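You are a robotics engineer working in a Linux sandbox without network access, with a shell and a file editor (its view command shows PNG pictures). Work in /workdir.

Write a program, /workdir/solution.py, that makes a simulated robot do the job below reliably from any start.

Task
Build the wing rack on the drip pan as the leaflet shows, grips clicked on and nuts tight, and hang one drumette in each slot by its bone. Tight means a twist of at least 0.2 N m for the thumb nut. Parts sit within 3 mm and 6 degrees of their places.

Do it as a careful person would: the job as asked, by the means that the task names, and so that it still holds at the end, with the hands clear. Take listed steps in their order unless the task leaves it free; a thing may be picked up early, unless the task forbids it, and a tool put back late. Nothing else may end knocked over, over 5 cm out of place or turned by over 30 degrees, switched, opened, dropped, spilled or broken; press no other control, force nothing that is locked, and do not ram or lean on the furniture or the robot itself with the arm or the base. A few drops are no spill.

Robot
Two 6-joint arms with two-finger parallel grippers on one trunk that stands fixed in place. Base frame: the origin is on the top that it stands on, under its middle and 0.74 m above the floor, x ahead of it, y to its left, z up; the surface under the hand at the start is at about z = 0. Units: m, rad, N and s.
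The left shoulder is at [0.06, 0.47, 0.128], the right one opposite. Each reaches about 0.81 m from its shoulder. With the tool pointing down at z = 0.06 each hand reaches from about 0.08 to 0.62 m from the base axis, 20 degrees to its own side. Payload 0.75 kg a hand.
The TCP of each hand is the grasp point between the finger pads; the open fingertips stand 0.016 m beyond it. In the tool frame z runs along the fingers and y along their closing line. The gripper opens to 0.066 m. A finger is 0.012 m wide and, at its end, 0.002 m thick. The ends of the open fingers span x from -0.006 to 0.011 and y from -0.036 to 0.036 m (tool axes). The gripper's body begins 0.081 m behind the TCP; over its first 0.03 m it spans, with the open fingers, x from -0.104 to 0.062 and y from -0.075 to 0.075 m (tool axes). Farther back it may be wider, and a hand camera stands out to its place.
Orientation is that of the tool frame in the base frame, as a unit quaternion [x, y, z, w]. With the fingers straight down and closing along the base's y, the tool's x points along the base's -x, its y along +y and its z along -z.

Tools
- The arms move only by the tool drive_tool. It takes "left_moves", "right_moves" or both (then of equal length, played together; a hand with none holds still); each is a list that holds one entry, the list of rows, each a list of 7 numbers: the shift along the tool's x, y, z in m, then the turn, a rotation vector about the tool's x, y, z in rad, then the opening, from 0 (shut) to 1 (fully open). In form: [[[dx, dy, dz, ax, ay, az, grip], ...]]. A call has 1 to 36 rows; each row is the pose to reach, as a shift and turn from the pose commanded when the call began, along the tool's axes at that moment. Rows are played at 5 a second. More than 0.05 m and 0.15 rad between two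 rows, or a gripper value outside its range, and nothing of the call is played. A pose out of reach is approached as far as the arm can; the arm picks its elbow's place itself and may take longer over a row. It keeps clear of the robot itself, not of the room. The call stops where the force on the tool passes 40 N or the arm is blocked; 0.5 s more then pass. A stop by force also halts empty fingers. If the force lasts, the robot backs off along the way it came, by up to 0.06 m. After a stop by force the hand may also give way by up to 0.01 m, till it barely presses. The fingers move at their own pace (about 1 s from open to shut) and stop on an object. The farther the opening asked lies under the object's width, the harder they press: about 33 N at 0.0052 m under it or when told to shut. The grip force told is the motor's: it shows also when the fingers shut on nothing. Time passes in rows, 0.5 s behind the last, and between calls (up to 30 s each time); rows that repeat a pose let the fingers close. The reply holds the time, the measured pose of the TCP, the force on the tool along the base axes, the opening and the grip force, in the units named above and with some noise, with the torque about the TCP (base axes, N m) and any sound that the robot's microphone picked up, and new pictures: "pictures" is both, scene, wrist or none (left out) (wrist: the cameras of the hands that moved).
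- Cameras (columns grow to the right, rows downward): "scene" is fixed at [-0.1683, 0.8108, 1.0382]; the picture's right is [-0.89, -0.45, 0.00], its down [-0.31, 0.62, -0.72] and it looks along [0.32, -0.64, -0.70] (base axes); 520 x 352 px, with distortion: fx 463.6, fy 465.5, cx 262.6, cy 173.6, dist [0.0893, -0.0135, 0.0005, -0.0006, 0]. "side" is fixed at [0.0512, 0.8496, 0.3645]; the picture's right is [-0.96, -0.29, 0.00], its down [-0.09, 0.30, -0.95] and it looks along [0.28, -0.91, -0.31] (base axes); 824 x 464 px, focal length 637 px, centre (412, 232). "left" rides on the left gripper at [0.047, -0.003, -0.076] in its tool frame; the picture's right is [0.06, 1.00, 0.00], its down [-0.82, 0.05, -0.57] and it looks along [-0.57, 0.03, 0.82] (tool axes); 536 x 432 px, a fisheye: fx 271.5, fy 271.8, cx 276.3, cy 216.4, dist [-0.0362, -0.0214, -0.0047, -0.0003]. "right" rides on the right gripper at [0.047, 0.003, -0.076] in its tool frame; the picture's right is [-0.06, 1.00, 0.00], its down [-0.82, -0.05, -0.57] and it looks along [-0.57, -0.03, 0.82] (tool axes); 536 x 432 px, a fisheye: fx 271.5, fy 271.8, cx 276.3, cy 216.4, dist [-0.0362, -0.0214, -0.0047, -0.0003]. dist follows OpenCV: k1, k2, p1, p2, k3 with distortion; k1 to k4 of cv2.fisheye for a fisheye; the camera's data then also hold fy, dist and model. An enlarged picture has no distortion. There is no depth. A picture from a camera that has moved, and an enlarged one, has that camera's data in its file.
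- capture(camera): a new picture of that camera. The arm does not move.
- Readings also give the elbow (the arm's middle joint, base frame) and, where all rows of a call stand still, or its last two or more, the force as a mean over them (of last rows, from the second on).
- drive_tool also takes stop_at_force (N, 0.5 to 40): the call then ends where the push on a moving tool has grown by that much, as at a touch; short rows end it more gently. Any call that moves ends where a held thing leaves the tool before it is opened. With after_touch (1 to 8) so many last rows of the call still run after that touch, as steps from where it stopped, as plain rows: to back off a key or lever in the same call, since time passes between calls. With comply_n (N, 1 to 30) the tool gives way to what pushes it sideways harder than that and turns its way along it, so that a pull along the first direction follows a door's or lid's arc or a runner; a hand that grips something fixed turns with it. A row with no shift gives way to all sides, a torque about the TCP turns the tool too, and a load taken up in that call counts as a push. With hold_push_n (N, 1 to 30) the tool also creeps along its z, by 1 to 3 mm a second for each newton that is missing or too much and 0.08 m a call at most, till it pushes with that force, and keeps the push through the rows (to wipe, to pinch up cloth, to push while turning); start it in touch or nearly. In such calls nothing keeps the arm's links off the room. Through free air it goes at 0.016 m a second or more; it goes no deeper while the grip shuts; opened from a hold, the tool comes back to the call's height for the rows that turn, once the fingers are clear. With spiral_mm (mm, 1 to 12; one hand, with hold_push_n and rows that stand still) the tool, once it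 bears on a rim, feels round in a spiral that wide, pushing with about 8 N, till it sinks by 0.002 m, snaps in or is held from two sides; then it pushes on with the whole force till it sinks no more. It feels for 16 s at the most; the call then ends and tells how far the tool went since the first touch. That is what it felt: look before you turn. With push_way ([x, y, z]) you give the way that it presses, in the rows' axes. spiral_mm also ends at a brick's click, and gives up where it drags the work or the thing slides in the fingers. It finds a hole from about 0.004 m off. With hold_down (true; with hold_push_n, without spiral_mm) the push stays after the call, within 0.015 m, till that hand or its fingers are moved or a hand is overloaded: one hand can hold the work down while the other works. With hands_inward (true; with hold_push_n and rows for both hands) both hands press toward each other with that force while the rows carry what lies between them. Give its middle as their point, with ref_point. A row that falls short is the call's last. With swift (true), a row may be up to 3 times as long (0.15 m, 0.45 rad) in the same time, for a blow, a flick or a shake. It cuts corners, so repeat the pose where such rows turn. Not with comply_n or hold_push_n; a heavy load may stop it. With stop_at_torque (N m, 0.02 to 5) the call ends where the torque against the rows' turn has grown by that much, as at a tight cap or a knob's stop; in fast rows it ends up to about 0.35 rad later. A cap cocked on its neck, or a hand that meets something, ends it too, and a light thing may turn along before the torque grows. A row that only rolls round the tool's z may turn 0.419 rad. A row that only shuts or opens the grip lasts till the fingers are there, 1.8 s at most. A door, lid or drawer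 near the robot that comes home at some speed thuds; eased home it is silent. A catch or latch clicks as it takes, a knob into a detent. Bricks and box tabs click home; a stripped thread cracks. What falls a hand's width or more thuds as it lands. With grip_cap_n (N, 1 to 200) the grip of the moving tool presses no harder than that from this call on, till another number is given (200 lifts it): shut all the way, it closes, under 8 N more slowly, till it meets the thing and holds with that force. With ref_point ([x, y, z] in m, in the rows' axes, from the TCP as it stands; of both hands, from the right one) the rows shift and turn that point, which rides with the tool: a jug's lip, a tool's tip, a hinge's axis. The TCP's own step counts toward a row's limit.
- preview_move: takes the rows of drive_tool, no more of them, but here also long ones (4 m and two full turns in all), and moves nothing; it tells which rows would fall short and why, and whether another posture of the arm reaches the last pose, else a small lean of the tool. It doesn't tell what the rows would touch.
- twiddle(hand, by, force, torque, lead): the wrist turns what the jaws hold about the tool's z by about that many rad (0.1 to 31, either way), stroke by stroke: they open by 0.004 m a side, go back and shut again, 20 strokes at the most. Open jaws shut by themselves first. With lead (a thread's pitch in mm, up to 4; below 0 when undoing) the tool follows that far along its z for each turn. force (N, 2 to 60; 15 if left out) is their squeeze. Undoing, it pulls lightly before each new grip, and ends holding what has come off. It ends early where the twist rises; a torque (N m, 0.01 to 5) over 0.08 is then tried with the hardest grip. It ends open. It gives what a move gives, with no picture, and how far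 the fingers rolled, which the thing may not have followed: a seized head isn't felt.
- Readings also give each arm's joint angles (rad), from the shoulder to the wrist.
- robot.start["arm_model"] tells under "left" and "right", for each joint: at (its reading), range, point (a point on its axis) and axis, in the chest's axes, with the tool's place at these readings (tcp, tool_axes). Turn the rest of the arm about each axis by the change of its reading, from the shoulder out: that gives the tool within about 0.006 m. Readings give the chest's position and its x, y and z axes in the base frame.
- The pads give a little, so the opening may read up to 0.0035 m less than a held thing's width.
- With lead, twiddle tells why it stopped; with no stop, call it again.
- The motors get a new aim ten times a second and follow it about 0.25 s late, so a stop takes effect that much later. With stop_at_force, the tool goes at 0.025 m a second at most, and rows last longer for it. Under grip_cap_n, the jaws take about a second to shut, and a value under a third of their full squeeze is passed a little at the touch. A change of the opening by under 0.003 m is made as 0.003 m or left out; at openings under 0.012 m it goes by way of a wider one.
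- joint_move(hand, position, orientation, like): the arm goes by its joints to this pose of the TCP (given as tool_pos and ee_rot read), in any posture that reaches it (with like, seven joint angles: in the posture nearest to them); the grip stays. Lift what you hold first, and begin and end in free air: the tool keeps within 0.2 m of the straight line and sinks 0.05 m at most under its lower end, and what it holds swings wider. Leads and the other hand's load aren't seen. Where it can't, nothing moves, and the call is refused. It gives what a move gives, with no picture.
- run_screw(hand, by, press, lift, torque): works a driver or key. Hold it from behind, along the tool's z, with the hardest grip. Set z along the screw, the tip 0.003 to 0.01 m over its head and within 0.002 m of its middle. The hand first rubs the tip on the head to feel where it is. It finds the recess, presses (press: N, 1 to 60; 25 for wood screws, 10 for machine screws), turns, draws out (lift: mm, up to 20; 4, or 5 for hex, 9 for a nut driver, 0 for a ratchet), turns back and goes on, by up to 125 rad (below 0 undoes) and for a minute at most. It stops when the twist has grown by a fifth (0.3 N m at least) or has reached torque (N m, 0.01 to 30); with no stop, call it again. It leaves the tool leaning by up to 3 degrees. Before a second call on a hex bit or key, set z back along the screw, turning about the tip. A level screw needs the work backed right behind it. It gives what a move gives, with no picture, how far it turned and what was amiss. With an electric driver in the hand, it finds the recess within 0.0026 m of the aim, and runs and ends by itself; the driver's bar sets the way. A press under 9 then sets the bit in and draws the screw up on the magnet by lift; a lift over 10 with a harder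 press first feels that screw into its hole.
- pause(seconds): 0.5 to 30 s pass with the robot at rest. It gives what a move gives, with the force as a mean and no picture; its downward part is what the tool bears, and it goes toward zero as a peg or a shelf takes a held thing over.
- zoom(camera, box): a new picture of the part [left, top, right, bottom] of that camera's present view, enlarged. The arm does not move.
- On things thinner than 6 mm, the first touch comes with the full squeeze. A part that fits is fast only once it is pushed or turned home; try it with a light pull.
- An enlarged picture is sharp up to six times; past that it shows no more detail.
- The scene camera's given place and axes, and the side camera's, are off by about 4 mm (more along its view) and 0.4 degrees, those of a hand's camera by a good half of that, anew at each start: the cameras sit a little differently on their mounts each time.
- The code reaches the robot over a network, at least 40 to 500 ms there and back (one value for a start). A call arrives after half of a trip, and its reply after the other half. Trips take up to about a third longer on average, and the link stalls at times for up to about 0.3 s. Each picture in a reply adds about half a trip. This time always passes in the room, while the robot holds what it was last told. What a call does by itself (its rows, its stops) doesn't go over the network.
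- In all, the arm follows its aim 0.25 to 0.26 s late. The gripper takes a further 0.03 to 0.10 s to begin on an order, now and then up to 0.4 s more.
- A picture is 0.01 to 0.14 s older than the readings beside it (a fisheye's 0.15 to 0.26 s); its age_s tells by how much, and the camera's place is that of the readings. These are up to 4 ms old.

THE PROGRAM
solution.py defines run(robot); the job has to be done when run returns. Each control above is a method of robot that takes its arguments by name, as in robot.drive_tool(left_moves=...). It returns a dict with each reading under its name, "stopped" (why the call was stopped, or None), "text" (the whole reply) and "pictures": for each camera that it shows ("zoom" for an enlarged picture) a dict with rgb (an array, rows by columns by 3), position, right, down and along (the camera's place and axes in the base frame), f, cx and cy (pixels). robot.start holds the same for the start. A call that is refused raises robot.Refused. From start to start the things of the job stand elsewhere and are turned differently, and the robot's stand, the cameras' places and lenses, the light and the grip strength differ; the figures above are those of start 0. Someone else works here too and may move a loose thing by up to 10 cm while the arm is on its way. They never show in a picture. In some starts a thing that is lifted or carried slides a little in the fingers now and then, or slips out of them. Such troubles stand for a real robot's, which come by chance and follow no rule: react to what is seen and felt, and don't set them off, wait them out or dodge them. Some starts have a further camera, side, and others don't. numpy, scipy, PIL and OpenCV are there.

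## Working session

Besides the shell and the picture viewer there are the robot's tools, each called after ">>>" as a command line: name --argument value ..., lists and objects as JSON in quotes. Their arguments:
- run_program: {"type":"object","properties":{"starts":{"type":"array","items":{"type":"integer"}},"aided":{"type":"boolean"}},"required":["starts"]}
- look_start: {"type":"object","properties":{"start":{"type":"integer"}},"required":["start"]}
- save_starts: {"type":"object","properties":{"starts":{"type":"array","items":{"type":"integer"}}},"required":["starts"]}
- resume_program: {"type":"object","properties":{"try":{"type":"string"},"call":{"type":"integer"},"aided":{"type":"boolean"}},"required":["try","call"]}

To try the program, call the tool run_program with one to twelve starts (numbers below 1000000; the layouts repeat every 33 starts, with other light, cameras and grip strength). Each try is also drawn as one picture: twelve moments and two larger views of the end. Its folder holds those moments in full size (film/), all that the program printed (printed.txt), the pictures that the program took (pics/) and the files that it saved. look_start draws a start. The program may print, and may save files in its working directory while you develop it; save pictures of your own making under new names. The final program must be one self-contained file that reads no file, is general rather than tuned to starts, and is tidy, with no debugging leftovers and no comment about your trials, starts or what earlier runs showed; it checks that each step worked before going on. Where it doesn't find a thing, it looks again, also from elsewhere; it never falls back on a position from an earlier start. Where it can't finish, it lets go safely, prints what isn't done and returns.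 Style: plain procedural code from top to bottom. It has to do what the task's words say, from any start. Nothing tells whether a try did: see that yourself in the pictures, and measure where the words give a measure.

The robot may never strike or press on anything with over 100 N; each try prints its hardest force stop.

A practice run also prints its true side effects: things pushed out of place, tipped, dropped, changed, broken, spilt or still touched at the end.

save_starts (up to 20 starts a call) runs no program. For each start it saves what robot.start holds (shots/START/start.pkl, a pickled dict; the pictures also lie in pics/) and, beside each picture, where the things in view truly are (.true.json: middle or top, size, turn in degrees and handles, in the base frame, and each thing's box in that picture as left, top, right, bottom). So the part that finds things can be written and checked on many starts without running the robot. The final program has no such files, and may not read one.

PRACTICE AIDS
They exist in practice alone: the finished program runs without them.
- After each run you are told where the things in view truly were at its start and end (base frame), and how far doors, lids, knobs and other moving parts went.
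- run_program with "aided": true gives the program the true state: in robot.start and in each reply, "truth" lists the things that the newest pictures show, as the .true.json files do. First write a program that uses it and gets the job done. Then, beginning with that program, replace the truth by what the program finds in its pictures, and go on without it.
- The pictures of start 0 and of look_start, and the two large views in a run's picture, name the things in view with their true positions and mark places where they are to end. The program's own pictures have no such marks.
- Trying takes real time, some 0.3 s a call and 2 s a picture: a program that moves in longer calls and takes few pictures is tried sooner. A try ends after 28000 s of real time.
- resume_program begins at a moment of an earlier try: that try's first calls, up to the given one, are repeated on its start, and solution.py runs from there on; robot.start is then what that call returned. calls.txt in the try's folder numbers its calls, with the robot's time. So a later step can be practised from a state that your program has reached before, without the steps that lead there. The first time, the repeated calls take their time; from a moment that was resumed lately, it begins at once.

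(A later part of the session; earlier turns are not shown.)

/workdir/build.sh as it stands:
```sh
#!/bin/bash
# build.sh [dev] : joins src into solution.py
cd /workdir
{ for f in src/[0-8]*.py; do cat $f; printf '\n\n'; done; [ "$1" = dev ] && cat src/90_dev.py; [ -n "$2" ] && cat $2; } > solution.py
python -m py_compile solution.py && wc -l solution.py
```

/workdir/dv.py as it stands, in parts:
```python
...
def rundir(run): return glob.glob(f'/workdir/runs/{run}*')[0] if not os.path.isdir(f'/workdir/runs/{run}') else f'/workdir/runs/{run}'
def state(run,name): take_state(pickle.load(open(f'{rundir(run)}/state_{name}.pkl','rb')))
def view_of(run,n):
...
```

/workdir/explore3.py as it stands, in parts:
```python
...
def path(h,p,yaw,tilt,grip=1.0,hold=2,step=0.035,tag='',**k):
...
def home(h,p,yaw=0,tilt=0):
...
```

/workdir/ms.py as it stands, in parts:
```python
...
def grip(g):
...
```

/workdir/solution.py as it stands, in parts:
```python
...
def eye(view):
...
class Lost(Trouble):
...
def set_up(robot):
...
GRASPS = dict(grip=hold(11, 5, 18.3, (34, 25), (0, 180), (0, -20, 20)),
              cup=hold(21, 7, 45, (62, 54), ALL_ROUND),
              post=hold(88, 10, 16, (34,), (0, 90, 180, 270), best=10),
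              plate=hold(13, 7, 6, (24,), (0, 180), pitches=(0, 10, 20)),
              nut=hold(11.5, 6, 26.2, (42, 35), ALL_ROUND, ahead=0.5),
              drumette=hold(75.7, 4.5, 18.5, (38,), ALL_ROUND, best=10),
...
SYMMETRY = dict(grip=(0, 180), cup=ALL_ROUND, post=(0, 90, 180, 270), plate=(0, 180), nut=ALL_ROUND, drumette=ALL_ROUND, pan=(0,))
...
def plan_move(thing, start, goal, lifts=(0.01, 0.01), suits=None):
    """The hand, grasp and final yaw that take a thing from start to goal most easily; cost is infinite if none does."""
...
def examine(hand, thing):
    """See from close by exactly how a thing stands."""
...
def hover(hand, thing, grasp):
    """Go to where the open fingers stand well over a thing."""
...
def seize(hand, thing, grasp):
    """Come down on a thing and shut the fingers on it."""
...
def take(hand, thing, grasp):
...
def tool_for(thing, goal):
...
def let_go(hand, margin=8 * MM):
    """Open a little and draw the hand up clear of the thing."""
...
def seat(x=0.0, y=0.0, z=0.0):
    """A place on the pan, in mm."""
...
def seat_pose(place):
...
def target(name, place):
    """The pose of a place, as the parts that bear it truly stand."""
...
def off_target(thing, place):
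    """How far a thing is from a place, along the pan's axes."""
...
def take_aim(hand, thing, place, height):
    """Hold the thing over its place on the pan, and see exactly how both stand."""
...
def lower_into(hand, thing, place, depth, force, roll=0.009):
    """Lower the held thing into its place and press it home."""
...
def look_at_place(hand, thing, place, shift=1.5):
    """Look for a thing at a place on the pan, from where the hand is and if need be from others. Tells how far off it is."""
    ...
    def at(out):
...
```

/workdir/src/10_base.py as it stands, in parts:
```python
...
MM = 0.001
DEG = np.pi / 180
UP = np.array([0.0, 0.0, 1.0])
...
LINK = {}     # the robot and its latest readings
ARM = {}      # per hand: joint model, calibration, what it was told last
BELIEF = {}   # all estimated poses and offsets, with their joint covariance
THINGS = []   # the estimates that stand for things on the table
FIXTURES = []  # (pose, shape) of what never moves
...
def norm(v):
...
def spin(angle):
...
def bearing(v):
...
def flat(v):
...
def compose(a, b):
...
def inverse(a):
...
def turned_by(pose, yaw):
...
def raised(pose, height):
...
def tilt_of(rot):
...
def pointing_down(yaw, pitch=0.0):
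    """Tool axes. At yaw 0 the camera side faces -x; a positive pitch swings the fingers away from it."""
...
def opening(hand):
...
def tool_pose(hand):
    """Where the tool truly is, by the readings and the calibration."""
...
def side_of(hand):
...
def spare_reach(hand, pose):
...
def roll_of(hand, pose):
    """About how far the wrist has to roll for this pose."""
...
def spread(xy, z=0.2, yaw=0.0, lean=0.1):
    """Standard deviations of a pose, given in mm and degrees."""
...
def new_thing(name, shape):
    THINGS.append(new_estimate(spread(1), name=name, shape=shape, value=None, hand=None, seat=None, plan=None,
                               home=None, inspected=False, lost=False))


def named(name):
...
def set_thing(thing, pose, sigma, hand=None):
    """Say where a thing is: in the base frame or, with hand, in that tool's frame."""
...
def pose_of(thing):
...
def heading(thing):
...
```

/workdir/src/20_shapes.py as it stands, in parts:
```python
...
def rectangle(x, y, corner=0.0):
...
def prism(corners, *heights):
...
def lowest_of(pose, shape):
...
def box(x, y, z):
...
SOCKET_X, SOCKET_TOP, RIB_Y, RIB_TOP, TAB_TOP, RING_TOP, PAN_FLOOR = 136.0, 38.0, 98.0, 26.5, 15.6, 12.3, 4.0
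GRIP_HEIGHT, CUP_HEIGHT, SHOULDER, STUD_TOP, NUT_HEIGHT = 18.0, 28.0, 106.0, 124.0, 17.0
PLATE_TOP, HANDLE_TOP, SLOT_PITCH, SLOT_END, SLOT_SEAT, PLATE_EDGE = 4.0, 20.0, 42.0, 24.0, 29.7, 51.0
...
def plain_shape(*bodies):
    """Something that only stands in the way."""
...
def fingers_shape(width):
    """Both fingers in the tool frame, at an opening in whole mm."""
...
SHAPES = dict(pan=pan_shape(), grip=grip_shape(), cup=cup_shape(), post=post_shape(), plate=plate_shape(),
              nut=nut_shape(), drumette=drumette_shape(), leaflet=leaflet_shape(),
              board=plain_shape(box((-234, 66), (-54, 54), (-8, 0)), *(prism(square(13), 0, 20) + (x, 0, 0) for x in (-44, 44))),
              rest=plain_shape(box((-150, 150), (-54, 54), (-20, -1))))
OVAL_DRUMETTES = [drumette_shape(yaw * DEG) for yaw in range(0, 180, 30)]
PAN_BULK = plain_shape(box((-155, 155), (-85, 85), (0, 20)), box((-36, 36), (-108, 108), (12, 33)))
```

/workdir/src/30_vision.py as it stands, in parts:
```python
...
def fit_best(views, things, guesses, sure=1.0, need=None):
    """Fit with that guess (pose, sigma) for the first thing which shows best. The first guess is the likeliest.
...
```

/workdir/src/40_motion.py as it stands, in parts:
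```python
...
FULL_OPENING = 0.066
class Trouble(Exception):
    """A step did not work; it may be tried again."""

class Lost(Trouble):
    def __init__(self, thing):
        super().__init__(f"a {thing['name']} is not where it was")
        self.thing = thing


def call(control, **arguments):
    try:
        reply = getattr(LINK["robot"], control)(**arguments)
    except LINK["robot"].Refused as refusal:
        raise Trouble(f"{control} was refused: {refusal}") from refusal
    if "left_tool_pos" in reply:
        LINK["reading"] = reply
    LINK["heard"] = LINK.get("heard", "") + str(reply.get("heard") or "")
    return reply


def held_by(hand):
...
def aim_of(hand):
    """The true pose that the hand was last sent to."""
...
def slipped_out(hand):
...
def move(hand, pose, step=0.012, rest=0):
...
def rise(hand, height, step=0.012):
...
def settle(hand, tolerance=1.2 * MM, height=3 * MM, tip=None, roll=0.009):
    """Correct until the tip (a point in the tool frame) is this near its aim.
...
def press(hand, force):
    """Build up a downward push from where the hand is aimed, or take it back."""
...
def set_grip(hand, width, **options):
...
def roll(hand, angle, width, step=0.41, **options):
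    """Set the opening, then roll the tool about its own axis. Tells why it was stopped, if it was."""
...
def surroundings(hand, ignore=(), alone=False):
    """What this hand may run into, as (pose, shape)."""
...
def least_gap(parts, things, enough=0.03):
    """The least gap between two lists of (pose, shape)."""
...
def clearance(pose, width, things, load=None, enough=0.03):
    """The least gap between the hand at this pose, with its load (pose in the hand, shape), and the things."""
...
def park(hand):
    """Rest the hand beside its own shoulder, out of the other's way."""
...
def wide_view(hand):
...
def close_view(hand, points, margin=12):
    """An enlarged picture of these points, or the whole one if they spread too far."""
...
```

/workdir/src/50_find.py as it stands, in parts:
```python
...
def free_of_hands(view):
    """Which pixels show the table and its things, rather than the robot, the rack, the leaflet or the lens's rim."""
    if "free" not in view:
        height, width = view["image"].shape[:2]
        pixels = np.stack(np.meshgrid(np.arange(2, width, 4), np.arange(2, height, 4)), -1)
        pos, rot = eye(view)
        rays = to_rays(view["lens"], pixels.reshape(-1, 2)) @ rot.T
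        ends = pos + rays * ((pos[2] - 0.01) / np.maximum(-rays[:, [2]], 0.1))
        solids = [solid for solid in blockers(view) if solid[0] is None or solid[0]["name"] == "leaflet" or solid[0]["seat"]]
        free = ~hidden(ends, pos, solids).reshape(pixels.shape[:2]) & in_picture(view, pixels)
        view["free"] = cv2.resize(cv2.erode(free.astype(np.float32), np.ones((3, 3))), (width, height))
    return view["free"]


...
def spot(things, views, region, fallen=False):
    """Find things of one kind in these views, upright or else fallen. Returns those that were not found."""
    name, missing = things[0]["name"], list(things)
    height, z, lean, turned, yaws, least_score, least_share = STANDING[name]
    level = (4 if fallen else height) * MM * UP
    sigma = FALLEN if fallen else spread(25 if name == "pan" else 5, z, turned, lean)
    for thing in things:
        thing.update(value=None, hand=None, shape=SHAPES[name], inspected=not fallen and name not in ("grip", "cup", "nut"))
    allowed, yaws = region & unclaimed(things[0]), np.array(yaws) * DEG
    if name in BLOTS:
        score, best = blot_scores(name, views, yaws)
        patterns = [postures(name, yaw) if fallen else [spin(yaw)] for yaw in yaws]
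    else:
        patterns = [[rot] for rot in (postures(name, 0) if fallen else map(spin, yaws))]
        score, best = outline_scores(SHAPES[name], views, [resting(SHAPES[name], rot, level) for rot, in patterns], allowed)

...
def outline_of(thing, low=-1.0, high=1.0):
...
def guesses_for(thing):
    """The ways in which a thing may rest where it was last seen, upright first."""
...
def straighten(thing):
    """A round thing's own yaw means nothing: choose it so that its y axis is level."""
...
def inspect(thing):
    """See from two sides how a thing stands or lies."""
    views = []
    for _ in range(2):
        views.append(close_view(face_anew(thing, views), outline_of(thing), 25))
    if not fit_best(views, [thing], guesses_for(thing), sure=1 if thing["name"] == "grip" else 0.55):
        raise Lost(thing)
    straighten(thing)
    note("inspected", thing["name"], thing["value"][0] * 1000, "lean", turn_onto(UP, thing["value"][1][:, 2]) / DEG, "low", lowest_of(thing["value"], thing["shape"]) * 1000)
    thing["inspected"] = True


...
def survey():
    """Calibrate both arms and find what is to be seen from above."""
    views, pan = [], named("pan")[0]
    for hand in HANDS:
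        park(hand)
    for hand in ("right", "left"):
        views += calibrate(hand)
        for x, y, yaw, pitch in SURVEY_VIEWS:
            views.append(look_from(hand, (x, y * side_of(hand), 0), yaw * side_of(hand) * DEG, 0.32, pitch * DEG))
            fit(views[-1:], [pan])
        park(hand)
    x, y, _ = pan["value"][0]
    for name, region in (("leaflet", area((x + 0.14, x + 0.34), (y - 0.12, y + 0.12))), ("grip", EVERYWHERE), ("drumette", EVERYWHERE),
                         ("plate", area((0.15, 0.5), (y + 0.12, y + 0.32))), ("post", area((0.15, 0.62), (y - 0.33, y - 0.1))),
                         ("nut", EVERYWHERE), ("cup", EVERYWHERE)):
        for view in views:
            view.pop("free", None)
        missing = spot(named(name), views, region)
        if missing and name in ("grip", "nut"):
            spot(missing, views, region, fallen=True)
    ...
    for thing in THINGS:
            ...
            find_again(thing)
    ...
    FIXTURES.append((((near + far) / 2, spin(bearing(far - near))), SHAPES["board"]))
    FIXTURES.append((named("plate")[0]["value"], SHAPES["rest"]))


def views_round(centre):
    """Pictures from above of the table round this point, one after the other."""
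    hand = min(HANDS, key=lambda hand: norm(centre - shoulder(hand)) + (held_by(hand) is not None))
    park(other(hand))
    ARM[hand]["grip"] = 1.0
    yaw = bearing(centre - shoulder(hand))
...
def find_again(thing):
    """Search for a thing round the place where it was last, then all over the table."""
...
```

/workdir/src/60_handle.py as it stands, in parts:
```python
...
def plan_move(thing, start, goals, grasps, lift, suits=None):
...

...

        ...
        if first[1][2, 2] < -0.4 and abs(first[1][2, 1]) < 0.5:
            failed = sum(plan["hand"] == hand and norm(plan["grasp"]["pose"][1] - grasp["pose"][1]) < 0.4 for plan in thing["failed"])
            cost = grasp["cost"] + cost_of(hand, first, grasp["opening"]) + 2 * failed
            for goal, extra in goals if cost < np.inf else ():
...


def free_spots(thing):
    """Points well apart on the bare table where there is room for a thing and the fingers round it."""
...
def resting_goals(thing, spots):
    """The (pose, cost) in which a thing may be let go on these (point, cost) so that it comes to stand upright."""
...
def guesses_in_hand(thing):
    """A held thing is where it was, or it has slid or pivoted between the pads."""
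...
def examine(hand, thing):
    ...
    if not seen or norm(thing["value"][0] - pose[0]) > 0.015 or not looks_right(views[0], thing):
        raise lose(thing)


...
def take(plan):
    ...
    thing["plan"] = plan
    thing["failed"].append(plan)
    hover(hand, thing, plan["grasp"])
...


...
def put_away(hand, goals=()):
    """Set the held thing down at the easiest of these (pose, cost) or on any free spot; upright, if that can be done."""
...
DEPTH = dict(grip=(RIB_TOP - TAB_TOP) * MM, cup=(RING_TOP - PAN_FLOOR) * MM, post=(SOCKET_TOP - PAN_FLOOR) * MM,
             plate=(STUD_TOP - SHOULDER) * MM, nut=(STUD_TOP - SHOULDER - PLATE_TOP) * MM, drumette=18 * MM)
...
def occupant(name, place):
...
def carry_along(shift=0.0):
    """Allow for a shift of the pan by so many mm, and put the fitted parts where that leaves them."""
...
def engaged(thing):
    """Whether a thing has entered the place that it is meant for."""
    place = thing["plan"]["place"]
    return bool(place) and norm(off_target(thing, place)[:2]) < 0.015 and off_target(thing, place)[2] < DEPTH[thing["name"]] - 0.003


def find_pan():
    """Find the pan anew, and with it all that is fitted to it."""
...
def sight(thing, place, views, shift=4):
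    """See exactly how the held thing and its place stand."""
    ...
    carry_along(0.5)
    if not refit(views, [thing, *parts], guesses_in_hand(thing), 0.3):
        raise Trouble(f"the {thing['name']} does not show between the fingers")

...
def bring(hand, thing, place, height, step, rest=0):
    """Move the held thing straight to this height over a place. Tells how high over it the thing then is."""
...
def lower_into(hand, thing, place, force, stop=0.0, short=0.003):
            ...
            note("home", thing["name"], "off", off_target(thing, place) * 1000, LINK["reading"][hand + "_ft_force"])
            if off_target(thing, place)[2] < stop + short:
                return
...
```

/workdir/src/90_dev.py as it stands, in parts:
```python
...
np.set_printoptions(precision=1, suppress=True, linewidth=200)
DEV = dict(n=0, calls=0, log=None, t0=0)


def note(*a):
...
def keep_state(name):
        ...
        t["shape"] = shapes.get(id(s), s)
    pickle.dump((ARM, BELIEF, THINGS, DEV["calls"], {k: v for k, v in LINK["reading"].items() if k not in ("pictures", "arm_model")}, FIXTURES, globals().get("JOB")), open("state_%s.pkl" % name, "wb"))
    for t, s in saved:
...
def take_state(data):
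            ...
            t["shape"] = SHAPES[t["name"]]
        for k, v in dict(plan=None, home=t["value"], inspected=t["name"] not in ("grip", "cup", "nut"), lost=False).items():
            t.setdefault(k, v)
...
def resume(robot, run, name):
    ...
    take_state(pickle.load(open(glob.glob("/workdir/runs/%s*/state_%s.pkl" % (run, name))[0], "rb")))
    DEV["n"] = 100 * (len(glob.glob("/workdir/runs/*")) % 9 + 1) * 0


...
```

```bash
cd /workdir && cat > src/70_job.py <<'EOF'
# ---------------------------------------------------------------- fitting each kind

PLATE_FOOT = PAN_FLOOR + SHOULDER
RACK_TOP = PLATE_FOOT + PLATE_TOP
KNUCKLE = 68.3   # how far a hanging drumette's foot lies under the top of the plate
THREAD, THREAD_PITCH = 6 * MM, 1 * MM


def click_on(hand, grip, place):
    LINK["heard"] = ""
    lower_into(hand, grip, place, 24)
    for force in (31, 37):
        if "snap" not in LINK["heard"]:
            press(hand, force)
    grip["clicked"] = "snap" in LINK["heard"]


def set_in_ring(hand, cup, place):
    lower_into(hand, cup, place, 4)


def plug_in(hand, post, place):
    lower_into(hand, post, place, 12, short=0.022)


def lay_on_posts(hand, plate, place):
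    lower_into(hand, plate, place, 5)


def start_on_stud(hand, nut, place):
    lower_into(hand, nut, place, 3, stop=THREAD)
    press(hand, 0)
    run_down(hand, nut, 30, 0.41, 10)


def run_down(hand, nut, angle, step, force):
    """Turn the held nut on its stud by about this angle, stroke by stroke. Tells whether it got snug."""
    grasp, place = nut["plan"]["grasp"], nut["plan"]["place"]
    pose, height, width = compose(target("nut", place), grasp["pose"]), off_target(nut, place)[2], grasp["width"] + 0.012
    things = surroundings(hand, [one for one in THINGS if one["seat"]])
    half = next((half for half in np.arange(1.4, 0.6, -0.1) if abs(roll_of(hand, pose)) + half < 2.95 and all(
        clearance(turned_by(pose, way * half), width, things) > 0.012 for way in (1, -1))), 0.6)
    for stroke in range(round(angle / (2 * half))):
        roll(hand, -2 * half if stroke else -half, width)
        move(hand, turned_by(raised(pose, max(height - stroke * half / np.pi * THREAD_PITCH, 0)), -half), 0.005)
        miss = settle(hand, 1.5 * MM, 3 * MM, roll=0.05)
        stopped = roll(hand, 2 * half, 0, step, grip_cap_n=force, stop_at_torque=0.2)
        note("   stroke", half, miss * 1000, (tool_pose(hand)[0] - aim_of(hand)[0]) * 1000, twist_on(hand), opening(hand) * 1000)
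        if stopped:
            return "torque" in stopped
    return False


def twist_on(hand):
    return LINK["reading"][hand + "_wrist_torque"][2]


def twist_home(hand, friction, least):
    """Twist the held nut on in small steps. Tells whether it has twice withstood the least twist."""
    twists, stopped = [], None
    press(hand, 5)
    while len(twists) < 10 and sum(twist > 0.34 for twist in twists) < 2 and not stopped:
        stopped = roll(hand, 0.09, 0, 0.04)
        twists.append(twist_on(hand) - friction)
    note("twists", np.array(twists) * 100, "friction", friction, opening(hand) * 1000)
    return sum(twist > least for twist in twists) >= 2


def hang(hand, drumette, place):
    """Slide the bone into its slot from the side."""
    def out(distance):
        return place[0] + [0, distance * np.sign(place[0][1]), 0], place[1]

    take_aim(hand, drumette, out(0.05), 0.07)
    for _ in range(2):
        bring(hand, drumette, out(0.05), 0.01, 0.015)
        bring(hand, drumette, out(0.028), 0.01, 0.01)
        settle(hand, 1.2 * MM, 2.5 * MM, neck_in_hand(drumette))
        if slide_home(hand, drumette, place, 0.01):
            return
    bring(hand, drumette, out(0.05), 0.01, 0.01)
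    raise Trouble("the bone does not go into its slot")


def neck_in_hand(drumette):
    return drumette["value"][0] + drumette["value"][1][:, 2] * 0.064


def slide_home(hand, drumette, place, lift):
    """Slide the bone to the end of its slot and lower the knuckle as far as the fingers allow. Tells whether it is in."""
    bring(hand, drumette, place, lift, 0.006, rest=1)
    sight(drumette, place, [wide_view(hand), close_view(hand, outline_of(drumette, low=0.03), 40)], shift=2)
    note("hang in", off_target(drumette, place) * 1000, LINK["reading"][hand + "_ft_force"])
    if norm(off_target(drumette, place)[:2]) > 0.008:
        return False
    goal = target("drumette", place)
    room = lowest_of(tool_for(drumette, goal), fingers_shape(29)) - goal[0][2] - KNUCKLE * MM
    bring(hand, drumette, place, max(0.0015 - room, 0.001), 0.004)
    settle(hand, 1.0 * MM, 2 * MM, neck_in_hand(drumette))
    note("hang down", off_target(drumette, place) * 1000, "room", room * 1000, LINK["reading"][hand + "_ft_force"])
    return True


def push_deeper(drumette):
    """Take a drumette that hangs short of its place by the top of its knuckle, and slide it home."""
    hand, grasp = drumette["plan"]["hand"], drumette["plan"]["grasp"]
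    hover(hand, drumette, grasp)
    seize(hand, drumette, dict(grasp, pose=raised(grasp["pose"], 0.007)))
    rise(hand, 0.004, 0.003)
    slide_home(hand, drumette, drumette["seat"], 0.004)
    let_go(hand)


def from_outside(pose):
    """The fingers close along the rack, and the hand's camera is on the side away from it."""
    pan = named("pan")[0]["value"]
    return (pose[1][:, 0] @ pan[1][:, 1]) * np.sign((pose[0] - pan[0]) @ pan[1][:, 1]) > 0.75


# per kind: how it is fitted, which tool poses suit that, and how high over its place it may be seen afterwards
FITTING = dict(grip=(click_on, None, 1.5 * MM), cup=(set_in_ring, None, 2.5 * MM), post=(plug_in, None, 2.5 * MM),
               plate=(lay_on_posts, None, 2.5 * MM), nut=(start_on_stud, lambda pose: pose[1][0, 0] < -0.8, THREAD + 3 * MM),
               drumette=(hang, from_outside, 4 * MM))


# ---------------------------------------------------------------- the steps of the leaflet
# Each step makes one try from whatever state it meets, and tells whether its aim is reached.

def candidates(name, place):
    """The loose things that may go to this place, each found and looked at."""
    loose = [thing for thing in named(name) if not thing["seat"]]
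    for thing in loose:
        if thing["lost"] or thing["value"] is None:
            find_again(thing)
        if not thing["inspected"]:
            inspect(thing)
    if name == "drumette":
        loose = sorted(loose, key=lambda thing: -thing["value"][0][1] * np.sign(place[0][1]))[:(len(loose) - 1) % 6 + 1]
    return sorted(loose, key=lambda thing: norm(thing["value"][0] - seat_pose(place)[0]))[:2]


def plan_route(name, place):
    """The first move on the easiest way of a loose thing of this kind to the place. It may end on a free spot."""
    def direct(thing, start):
        plan = plan_move(thing, start, goals, GRASPS[name], lift, FITTING[name][1])
        return plan and dict(plan, place=compose(inverse(named("pan")[0]["value"]), plan["goal"]))

    goals = [(seat_pose(turned_by(place, yaw * DEG)), 0) for yaw in SYMMETRY[name]]
    loose, lift = candidates(name, place), DEPTH[name] + 0.006
    plans = [direct(thing, thing["value"]) for thing in loose]
    for thing in loose if all(not plan or plan["cost"] > 6 for plan in plans) else ():
        onward = [(spot, direct(thing, (spot, np.eye(3)))) for spot in free_spots(thing)]
        spots = [(spot, plan["cost"] + 2) for spot, plan in onward if plan]
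        plans.append(plan_move(thing, thing["value"], resting_goals(thing, spots), SPARE_GRASPS[name], lift))
    if not any(plans):
        for thing in loose:
            thing["inspected"] = False
        raise Trouble(f"no {name} can be taken hold of")
    plan = min(filter(None, plans), key=lambda plan: plan["cost"])
    note("plan", name, plan["hand"], "cost", plan["cost"], "open", plan["grasp"]["opening"] * 1000, "tool", plan["first"][1][:, 2] * 10, plan["last"][1][:, 2] * 10, "from", plan["thing"]["value"][0] * 1000, "to", plan["place"][0] * 1000 if plan["place"] else ("spot", plan["goal"][0] * 1000))
    return plan


def sits_right(thing):
    """Whether a seated thing is seen where it belongs."""
    name, place = thing["name"], thing["seat"]
    look_at_place(thing)
    off, lean = off_target(thing, place), tilt_of(target(name, place)[1].T @ thing["value"][1])
    if name == "drumette":
        off, lean = off + (thing["value"][1][:, 2] - UP) @ named("pan")[0]["value"][1] * 0.06, 0
    return norm(off[:2]) < 3 * MM and off[2] < FITTING[name][2] and lean < 4.5 * DEG


def install(name, place):
    """Bring a thing of this kind to its place."""
    thing = occupant(name, place)
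    if not thing:
        plan = plan_route(name, place)
        hand, thing = plan["hand"], plan["thing"]
        take(plan)
        rise(hand, DEPTH[name] + 0.006, 0.008)
        keep_state("holding")
        if not plan["place"]:
            put_away(hand, plan["goals"])
            return False
        FITTING[name][0](hand, thing, plan["place"])
        let_go(hand)
        if not thing["seat"]:
            raise lose(thing)
    if thing["clicked"] or sits_right(thing):
        return True
    if name == "drumette" and engaged(thing):
        push_deeper(thing)
    else:
        thing.update(seat=None, inspected=False)
    return False


def screw_down(place):
    """Start a nut on its stud, then with fresh grips turn it snug and tight."""
    snug, least = False, 0.27
    for _ in range(10):
        if not install("nut", place):
            return False
        nut = occupant("nut", place)
        hand, down = nut["plan"]["hand"], off_target(nut, place)[2] < 3 * MM
        for angle in (-0.3, 0.3) if snug else ():
            roll(hand, angle, FULL_OPENING)
        friction = twist_on(hand)
        seize(hand, nut, nut["plan"]["grasp"])
        if snug:
            tight, snug, least = twist_home(hand, friction, least), False, max(least - 0.03, 0.21)
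        else:
            tight, snug = False, run_down(hand, nut, 13, 0.12, 200)
        let_go(hand)
        if tight and down:
            return True
    return False


def working_place(pan):
    """The pose of the pan, near its present one, in which the arms reach all of the rack best."""
    pos, yaw = pan["value"][0], heading(pan)
    things = [(pose_of(one), one["shape"]) for one in THINGS if one["value"] is not None and one is not pan and not one["seat"]] + FIXTURES
    free = min(least_gap([(pan["value"], PAN_BULK)], things), 0.008)

    def worth(pose):
        far, near, middle = (pose[0] + pose[1] @ [x * MM, 0, 0.15] for x in (SOCKET_X, -SOCKET_X, 0))
        margins = [max(spare_reach(hand, (far, pointing_down(0))) - 0.006 * (hand == "left") for hand in HANDS),
                   spare_reach("right", (far, pointing_down(90 * DEG, 25 * DEG))),
                   spare_reach("left", (middle, pointing_down(0, 20 * DEG))), norm(near[:2]) - 0.11]
        return min(*margins, 0.015) - 0.05 * abs(pose[0][1] - pos[1]) - 0.02 * abs(bearing(pose[1][:, 0]))

    poses = [(np.array([x, pos[1] + dy, 0]), spin(yaw + change)) for x in np.arange(0.225, 0.28, 0.005)
             for dy in np.arange(-0.06, 0.041, 0.005) for change in np.arange(-12, 13, 2) * DEG]
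    for goal in sorted(poses, key=worth, reverse=True):
        way = [(pos + share * (goal[0] - pos), spin(yaw + share * (bearing(goal[1][:, 0]) - yaw))) for share in (1, 0.75, 0.5, 0.25)]
        if all(least_gap([(pose, PAN_BULK)], things) >= free - MM for pose in way):
            note("working place", goal[0] * 1000, bearing(goal[1][:, 0]) / DEG, worth(goal) * 1000, "from", pos * 1000, yaw / DEG)
            return goal
    raise Trouble("there is no room to draw the pan nearer")


def draw_pan_nearer():
    """Slide the pan by its ring to where both posts are in reach from straight above."""
    pan = named("pan")[0]
    goal = working_place(pan)
    plan = plan_move(pan, pan["value"], [(goal, 0)], GRASPS["pan"], 0.025)
    if not plan:
        raise Trouble("the pan cannot be taken hold of")
    hand = plan["hand"]
    take(plan)
    for _ in range(4):
        miss, (pos, rot) = flat(goal[0] - pose_of(pan)[0]), aim_of(hand)
        note("slide", miss * 1000, (bearing(goal[1][:, 0]) - heading(pan)) / DEG)
        if norm(miss) > 2 * MM:
            move(hand, (pos + miss, spin(bearing(goal[1][:, 0]) - heading(pan)) @ rot), 0.006)
    pos, rot = tool_pose(hand)
    move(hand, (flat(pos) + aim_of(hand)[0] * UP, rot), 0.005)
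    let_go(hand)
    set_thing(pan, (flat(pan["value"][0]), spin(heading(pan))), spread(1, 0.2, 2))
    rise(hand, 0.06)
    examine(hand, pan)
    return norm(pan["value"][0] - goal[0]) < 0.008


def steps():
    drumettes = [(f"{hand} drumette {k + 1}", seat((2.5 - k) * SLOT_PITCH, side_of(hand) * SLOT_SEAT, RACK_TOP - KNUCKLE))
                 for hand in HANDS for k in range(6)]
    return ([("finding the parts", survey)]
            + [(f"grip {k + 1}", install, "grip", seat(0, y, TAB_TOP)) for k, y in enumerate((-RIB_Y, RIB_Y))]
            + [("steam cup", install, "cup", seat(0, 0, PAN_FLOOR)), ("drawing the pan into reach", draw_pan_nearer)]
            + [(f"post {k + 1}", install, "post", seat(x, 0, PAN_FLOOR)) for k, x in enumerate((-SOCKET_X, SOCKET_X))]
            + [("plate", install, "plate", seat(0, 0, PLATE_FOOT))]
            + [(f"nut {k + 1}", screw_down, seat(x, 0, RACK_TOP)) for k, x in enumerate((-SOCKET_X, SOCKET_X))]
            + [(label, install, "drumette", place) for label, place in drumettes]
            + [(f"last look at {label}", install, "drumette", place) for label, place in drumettes])
EOF
cat > src/80_main.py <<'EOF'
def recover():
    """After trouble: get the hands empty and clear, and know where the pan is."""
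    call("pause", seconds=1)
    for hand in HANDS:
        thing = held_by(hand)
        if thing and (thing["name"] == "pan" or engaged(thing)):
            thing["lost"] = thing["name"] == "pan"
            let_go(hand)
        elif slipped_out(hand):
            lose(thing)
            let_go(hand)
        elif thing:
            press(hand, 0)
            rise(hand, 0.02, 0.008)
            put_away(hand)
        elif clearance(aim_of(hand), opening(hand), surroundings(hand, alone=True)) < 0.01:
            rise(hand, 0.05)
    if named("pan")[0]["lost"]:
        find_pan()


def accomplish(step, *details):
    """Try a step until it has worked. Tells whether it has."""
    troubled = False
    for thing in THINGS:
        thing["failed"] = []
    for _ in range(10):
        try:
            if troubled:
                recover()
            troubled = False
            if step(*details):
                return True
        except (Trouble, np.linalg.LinAlgError) as trouble:
            print("Trouble:", trouble)
            note("TROUBLE", trouble)
            troubled = True
    return False


def stand_clear():
    recover()
    for hand in HANDS:
        park(hand)
    return True


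def work_through(pending):
    for label, *step in list(pending):
        note("STEP", label)
        if not accomplish(*step):
            break
        pending.pop(0)
        JOB["done"] = label; keep_state(label.replace(" ", "_"))
    if not accomplish(stand_clear):
        print("The hands could not be drawn clear.")
    print("Not done: " + ", ".join(label for label, *_ in pending) if pending else "The rack is built and all twelve drumettes hang.")


def run(robot):
    set_up(robot)
    work_through(steps())
EOF
python - <<'EOF'
import re
def sub(f,a,b,n=1):
    s=open(f).read(); assert s.count(a)>=1,(f,a); open(f,'w').write(s.replace(a,b) if n==0 else s.replace(a,b,n))
sub('src/40_motion.py','''class Lost(Trouble):
    def __init__(self, thing):
        super().__init__(f"a {thing['name']} is not where it was")
        self.thing = thing
''','''def lose(thing):
    """Mark a thing as one that has to be searched for. Returns the trouble to raise."""
    thing.update(lost=True, seat=None)
    return Trouble(f"a {thing['name']} is not where it was")
''')
sub('src/10_base.py','''home=None, inspected=False, lost=False))''','''failed=[], home=None, width=0.0, inspected=False, lost=False, clicked=False))''')
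sub('src/50_find.py','raise Lost(thing)','raise lose(thing)')
sub('src/50_find.py','''thing.update(value=None, hand=None, shape=SHAPES[name], inspected''','''thing.update(value=None, hand=None, shape=SHAPES[name], lost=False, inspected''')
sub('src/50_find.py','(pos[2] - 0.01) / np.maximum','(pos[2] - 0.022) / np.maximum')
sub('src/50_find.py','''    FIXTURES.append((named("plate")[0]["value"], SHAPES["rest"]))
''','''    FIXTURES.append((named("plate")[0]["value"], SHAPES["rest"]))
    for side in (1, -1):
        points = np.array([flat(one["value"][0]) for one in named("drumette") if one["value"] and one["value"][0][1] * side > 0])
        if len(points) == 6 and np.linalg.norm(points - points.mean(0), axis=1).max() < 0.085:
            along = np.linalg.svd(points - points.mean(0))[2][0]
            FIXTURES.append(((points.mean(0), spin(bearing(along))), SHAPES["tray"]))
    return True
''')
sub('src/20_shapes.py','''              rest=plain_shape(box((-150, 150), (-54, 54), (-20, -1))))''','''              rest=plain_shape(box((-150, 150), (-54, 54), (-20, -1))), tray=plain_shape(prism(rectangle(109, 70, 15), 0, 11)))''')
sub('src/90_dev.py','''DEV = dict(n=0, calls=0, log=None, t0=0)''','''DEV = dict(n=0, calls=0, log=None, t0=0)
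JOB = dict(done=None)''')
sub('src/90_dev.py','''lost=False).items():''','''lost=False, failed=[], width=0.0, clicked=False).items():''')
sub('src/90_dev.py','''    pickle.dump((ARM, BELIEF, THINGS,''','''    pickle.dump((ARM, BELIEF, THINGS,''')
sub('src/90_dev.py','''    DEV["n"] = 100 * (len(glob.glob("/workdir/runs/*")) % 9 + 1) * 0
''','''    labels = [s[0] for s in steps()]
    done = JOB.get("done")
    return steps()[labels.index(done) + 1 if isinstance(done, str) else 1:]
''')
EOF
./build.sh dev && python -m pyflakes solution.py 2>/dev/null | head
```

```text
2379 solution.py
```

```bash
cd /workdir && cat > ed.py <<'EOF'
def sub(f,a,b,n=1):
    f='/workdir/src/'+f; s=open(f).read(); assert s.count(a)>=1,(f,a); assert n==0 or s.count(a)==1,('multi',f,a); open(f,'w').write(s.replace(a,b))
EOF
python - <<'EOF'
from ed import sub
sub('40_motion.py','''    LINK["heard"] = LINK.get("heard", "") + str(reply.get("heard") or "")
''','''    for grip in named("grip"):
        grip["clicked"] |= bool(grip["hand"]) and "snap" in str(reply.get("heard"))
''')
sub('70_job.py','''    LINK["heard"] = ""
    lower_into(hand, grip, place, 24)
    for force in (31, 37):
        if "snap" not in LINK["heard"]:
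            press(hand, force)
    grip["clicked"] = "snap" in LINK["heard"]
''','''    lower_into(hand, grip, place, 24, short=0.006)
    for force in (31, 37):
        if not grip["clicked"]:
            press(hand, force)
''')
sub('60_handle.py','''    return bool(place) and norm(off_target(thing, place)[:2]) < 0.015 and off_target(thing, place)[2] < DEPTH[thing["name"]] - 0.003
''','''    off = off_target(thing, place) if place else UP
    return thing["clicked"] or norm(off[:2]) < 0.015 and off[2] < DEPTH[thing["name"]] - 0.003
''')
sub('60_handle.py','''            if off_target(thing, place)[2] < stop + short:''','''            if thing["clicked"] or off_target(thing, place)[2] < stop + short:''')
sub('60_handle.py','in thing["failed"])','in thing["tried"])')
sub('60_handle.py','''            failed = sum(''','''            tried = sum(''')
sub('60_handle.py','2 * failed','2 * tried')
sub('60_handle.py','thing["failed"].append','thing["tried"].append')
sub('80_main.py','thing["failed"] = []','thing["tried"] = []')
sub('10_base.py','failed=[], home=None, width=0.0, inspected=False, lost=False, clicked=False))','tried=[], home=None, width=0.0, inspected=False, lost=False, clicked=False, pushed=False))')
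sub('90_dev.py','failed=[], width=0.0, clicked=False','tried=[], width=0.0, clicked=False, pushed=False')
sub('70_job.py','''            put_away(hand, plan["goals"])
''','''            put_away(hand, plan["goals"])
            thing["tried"].pop()
''')
sub('70_job.py','''    pose, height, width = compose(target("nut", place), grasp["pose"]), off_target(nut, place)[2], grasp["width"] + 0.012
''','''    pose = compose((pose_of(nut)[0], target("nut", place)[1]), grasp["pose"])
    height, width = max(off_target(nut, place)[2], 0), grasp["width"] + 0.012
''')
sub('70_job.py','raised(pose, max(height - stroke * half / np.pi * THREAD_PITCH, 0))','raised(pose, -min(stroke * half / np.pi * THREAD_PITCH, height))')
sub('70_job.py','''    slide_home(hand, drumette, drumette["seat"], 0.004)
''','''    drumette["pushed"] = True
    slide_home(hand, drumette, drumette["seat"], 0.004)
''')
sub('70_job.py','''    return norm(off[:2]) < 3 * MM and''','''    return norm(off[:2]) < (6 if thing["pushed"] else 3) * MM and''')
sub('80_main.py','''            rise(hand, 0.05)
''','''            set_grip(hand, opening(hand) + 0.008)
            rise(hand, 0.05)
''')
sub('60_handle.py','guesses_in_hand(thing), 0.3):\n        raise','guesses_in_hand(thing), 0.28):\n        raise')
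EOF
cat > t70.py <<'EOF'
# offline planner test on the surveyed layouts
from dv import *
import io
def trays():
    for side in (1, -1):
        points = np.array([flat(one["value"][0]) for one in named("drumette") if one["value"] and one["value"][0][1] * side > 0])
        if len(points) == 6 and np.linalg.norm(points - points.mean(0), axis=1).max() < 0.085:
            FIXTURES.append(((points.mean(0), spin(bearing(np.linalg.svd(points - points.mean(0))[2][0]))), SHAPES["tray"]))
        else: print('no tray',side,len(points))
def prepared(r):
    f=f'/workdir/v/prep_{r}.pkl'
    state(r,'surveyed'); trays()
    if os.path.exists(f): vals=pickle.load(open(f,'rb'))
    else:
        for kind in ('grip','nut','cup'):
            ns=[int(l.split()[-1]) for l in open(rundir(r)+'/log.txt') if ' close '+kind in l]
            for k,t in enumerate(named(kind)):
                if len(ns)>=2*k+2:
                    old=t['value']
                    if not fit_best([view_of(r,n) for n in ns[2*k:2*k+2]],[t],guesses_for(t),sure=1 if kind=='grip' else 0.55): t['value']=old
                    straighten(t)
        vals=[t['value'] for t in THINGS]; pickle.dump(vals,open(f,'wb'))
    for t,v in zip(THINGS,vals): t['value']=v; t['inspected']=True
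if __name__=='__main__':
  DEV['log']=io.StringIO()
  for d in sys.argv[1:]:
    for r in sorted(glob.glob(f'/workdir/runs/{d}*')):
        r=os.path.basename(r); prepared(r); out=[]; T=time.time(); slow=0
        for label,step,*det in steps()[1:-12]:
            t0=time.time()
            try:
                if step is draw_pan_nearer:
                    pan=named('pan')[0]; g=working_place(pan); p=plan_move(pan,pan['value'],[(g,0)],GRASPS['pan'],0.025); pan['value']=g; carry_along(); out.append('pan %s%.1f'%(p['hand'][0],p['cost'])); continue
                name,place=det if step is install else ('nut',det[0])
                s=name[:2]+':'
                for k in range(3):
                    p=plan_route(name,place); s+='%s%.1f'%(p['hand'][0],p['cost'])
                    if p['place']: break
                    t=p['thing']; s+='[t%d lean %d>%d]>'%(tilt_of(t['value'][1])/DEG,np.arccos(-p['first'][1][2,2])/DEG,np.arccos(-p['last'][1][2,2])/DEG)
                    t['value']=(flat(p['goal'][0]),spin(bearing(p['goal'][1][:,0])))
                p['thing']['seat']=p['place']; carry_along()
                if name!='drumette' or p['cost']>2.5: out.append(s)
            except Trouble as e: out.append('!!%s %s'%(label,e)); 
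            slow=max(slow,time.time()-t0)
        print(int(r.split('start')[-1])%33,' '.join(out),'t %.0f max %.0f'%(time.time()-T,slow),flush=True)
EOF
(python t70.py 032 > v/o1.txt 2>&1 &) ; python t70.py 033 2>&1 | cut -c1-330; sleep 100; cat v/o1.txt | cut -c1-330
```

```text
Still running in the background as job /tmp/bash_jobs.1000/bd9a2386b929 (pid 8092).
```

```bash
cat /tmp/bash_jobs.1000/bd9a2386b929/stdout; cat /workdir/v/o1.txt | cut -c1-330; ps aux | grep t70 | head
```

```text
0 gr:r4.1 gr:r5.9[t0 lean 0>0]>l2.4 cu:r0.6 pan r0.0 po:r0.2 po:r0.2 pl:l1.4 nu:r0.2 nu:r4.1 dr:l11.6 dr:l11.8 dr:l12.0 dr:l11.9 dr:l11.7 dr:l12.1 dr:r11.7 dr:r11.7 dr:r11.6 dr:r11.7 dr:r11.7 dr:r11.8 t 126 max 12
Traceback (most recent call last):
  File "/workdir/t70.py", line 28, in <module>
    r=os.path.basename(r); prepared(r); out=[]; T=time.time(); slow=0
                           ~~~~~~~~^^^
  File "/workdir/t70.py", line 12, in prepared
    state(r,'surveyed'); trays()
    ~~~~~^^^^^^^^^^^^^^
  File "/workdir/dv.py", line 8, in state
    def state(run,name): take_state(pickle.load(open(f'{rundir(run)}/state_{name}.pkl','rb')))
                                                ~~~~^^^^^^^^^^^^^^^^^^^^^^^^^^^^^^^^^^^^^^^^
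FileNotFoundError: [Errno 2] No such file or directory: '/workdir/runs/032_start67/state_surveyed.pkl'
agent     8234  0.0  0.0   4320  2684 ?        S    04:53   0:00 grep t70
```

```bash
cd /workdir && kill -- -$(cat /tmp/bash_jobs.1000/bd9a2386b929/pid); python - <<'EOF'
from ed import sub
sub('70_job.py','''        return plan and dict(plan, place=compose(inverse(named("pan")[0]["value"]), plan["goal"]))

    goals = [(seat_pose(turned_by(place, yaw * DEG)), 0) for yaw in SYMMETRY[name]]
''','''        return plan and dict(plan, place=(place[0], named("pan")[0]["value"][1].T @ plan["goal"][1]))

    release = raised(place, 0.008 if name == "drumette" else 0)
    goals = [(seat_pose(turned_by(release, yaw * DEG)), 0) for yaw in SYMMETRY[name]]
''')
s=open('t70.py').read().replace("r=os.path.basename(r); prepared(r)","r=os.path.basename(r)\n        if not os.path.exists(rundir(r)+'/state_surveyed.pkl'): continue\n        prepared(r)")
open('t70.py','w').write(s)
EOF
timeout 280 python -c "
import cProfile,pstats,sys,runpy
sys.argv=['t70.py','032_start66']
cProfile.run('runpy.run_path(\"t70.py\",run_name=\"__main__\")','v/prof')
pstats.Stats('v/prof').sort_stats('cumtime').print_stats(18)" | cut -c1-250
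```

```text
0 gr:r4.1 gr:r5.9[t0 lean 0>0]>l2.4 cu:r0.6 pan r0.0 po:r0.2 po:r0.2 pl:l1.4 nu:r0.2 nu:r4.1 t 8 max 3
Fri Dec 25 04:53:28 2026    v/prof

         10994296 function calls (10945888 primitive calls) in 9.276 seconds

   Ordered by: cumulative time
   List reduced from 2351 to 18 due to restriction <18>

   ncalls  tottime  percall  cumtime  percall filename:lineno(function)
    393/1    0.004    0.000    9.277    9.277 {built-in method builtins.exec}
        1    0.000    0.000    9.277    9.277 <string>:1(<module>)
        1    0.000    0.000    9.277    9.277 <frozen runpy>:269(run_path)
        1    0.000    0.000    9.275    9.275 <frozen runpy>:91(_run_module_code)
        1    0.000    0.000    9.275    9.275 <frozen runpy>:65(_run_code)
        1    0.002    0.002    9.275    9.275 t70.py:1(<module>)
       21    0.009    0.000    7.075    0.337 /workdir/src/70_job.py:142(plan_route)
       45    0.110    0.002    7.044    0.157 /workdir/src/60_handle.py:38(plan_move)
    44658    0.170    0.000    6.477    0.000 /workdir/src/60_handle.py:43(cost_of)
       43    0.012    0.000    4.990    0.116 /workdir/src/70_job.py:144(direct)
    16547    0.069    0.000    3.770    0.000 /workdir/src/40_motion.py:215(posture_cost)
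    24151    0.031    0.000    2.380    0.000 /workdir/src/10_base.py:215(can_reach)
       45    0.014    0.000    2.015    0.045 /workdir/src/40_motion.py:239(cheapest)
      758    0.002    0.000    1.988    0.003 /workdir/src/60_handle.py:59(<lambda>)
      626    0.005    0.000    1.948    0.003 /workdir/src/40_motion.py:231(crowding_cost)
     1257    0.272    0.000    1.921    0.002 /workdir/src/40_motion.py:195(least_gap)
    23344    0.029    0.000    1.745    0.000 /workdir/src/10_base.py:202(roll_of)
    23344    0.095    0.000    1.621    0.000 /workdir/src/10_base.py:107(yaw_and_lean)
```

```bash
cd /workdir && (timeout 500 python t70.py 032 > v/o1.txt 2>&1 &) ; timeout 500 python t70.py 033 2>&1 | cut -c1-330; sleep 30; cat v/o1.txt | cut -c1-330
```

```text
2 gr:r4.4 gr:r6.5[t0 lean 0>0]>l2.5 cu:r1.0 pan l0.2 po:r0.2 po:r1.8 pl:l0.2 nu:r0.3 nu:r11.0[t89 lean 19>50]>l0.8 t 6 max 2
13 gr:r3.8 gr:r6.7[t0 lean 19>20]>l2.4 cu:l0.7 pan l0.0 po:r0.3 po:r1.8 pl:l0.2 nu:r0.4 nu:l10.1[t0 lean 29>29]>l0.5 t 11 max 5
16 gr:r8.1[t0 lean 19>19]>r2.6 gr:r11.8[t0 lean 0>0]>l2.9 cu:r2.5 pan l0.0 po:r0.5 po:r1.8 pl:l0.2 nu:r1.6 nu:r2.8[t0 lean 0>0]>l0.5 t 40 max 29
17 gr:r3.2 !!grip 2 no grip can be taken hold of cu:r0.6 pan r0.0 po:r0.2 po:r0.2 pl:l1.4 nu:r0.4 nu:r5.3[t54 lean 44>10]>r1.1 t 19 max 13
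18 gr:r11.7[t31 lean 40>40]>r2.8 gr:r14.3[t89 lean 0>50]>l2.5 cu:r0.8 pan r0.0 po:r0.2 po:r0.2 pl:l1.2 nu:r0.3 nu:r1.2 t 20 max 15
24 gr:r4.6 gr:r13.8[t90 lean 0>50]>l2.5 cu:r1.7 pan l0.0 po:r0.5 po:r1.8 pl:l0.2 nu:r1.6 nu:r2.8[t0 lean 0>0]>l0.1 t 8 max 2
26 gr:r3.6 gr:r7.4[t0 lean 0>0]>l2.4 cu:l0.6 pan l0.0 po:r0.2 po:r1.8 pl:l0.2 nu:r2.8 nu:r3.1[t0 lean 9>10]>l0.7 t 9 max 3
0 gr:r4.1 gr:r5.9[t0 lean 0>0]>l2.4 cu:r0.6 pan r0.0 po:r0.2 po:r0.2 pl:l1.4 nu:r0.2 nu:r4.1 t 5 max 2
3 gr:r3.7 gr:r8.2[t5 lean 16>19]>l3.3 cu:r0.9 pan l0.0 po:r0.3 po:r1.8 pl:l0.2 nu:r0.8 nu:r12.2[t0 lean 49>50]>l0.3 t 7 max 3
4 gr:r3.6 gr:r13.7[t89 lean 0>50]>l2.7 cu:r1.7 pan l0.0 po:r0.3 po:r1.8 pl:l0.2 nu:r0.4 nu:r3.5[t0 lean 0>0]>l1.3 t 6 max 2
5 gr:r3.6 gr:r6.2[t0 lean 10>10]>l2.5 cu:l0.7 pan l0.0 po:r0.2 po:r1.8 pl:l0.2 nu:r0.4 nu:r3.3[t0 lean 0>0]>l0.8 t 6 max 1
6 gr:r3.0 gr:r6.4[t0 lean 0>0]>l3.1 cu:r1.6 pan l0.0 po:r0.3 po:r1.8 pl:l0.2 nu:r0.4 nu:r5.1[t0 lean 10>10]>l2.7 t 6 max 2
7 gr:r3.3 gr:r5.8[t0 lean 0>0]>l2.4 cu:r1.7 pan l0.0 po:r0.3 po:r1.8 pl:l0.2 nu:r0.4 nu:l8.6[t0 lean 39>40]>l0.5 t 5 max 1
8 gr:r2.6 gr:r6.6[t0 lean 10>10]>l2.4 cu:r0.6 pan r0.0 po:r0.2 po:r0.2 pl:l1.5 nu:r0.2 nu:r1.0 t 9 max 4
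9 gr:r3.0 !!grip 2 no grip can be taken hold of cu:r0.9 pan l0.0 po:r0.4 po:r1.8 pl:l0.2 nu:r2.1 nu:l4.4[t0 lean 19>19]>l0.1 t 7 max 3
10 gr:r4.8 gr:r6.3[t0 lean 0>0]>l2.4 cu:l0.6 pan l0.0 po:r0.3 po:r1.8 pl:l0.2 nu:r0.4 nu:r5.1[t0 lean 0>0]>l3.0 t 6 max 1
11 gr:r3.0 gr:r5.3 cu:r0.7 pan r0.0 po:r0.2 po:r0.2 pl:l1.2 nu:r0.2 nu:r1.5 t 3 max 0
```

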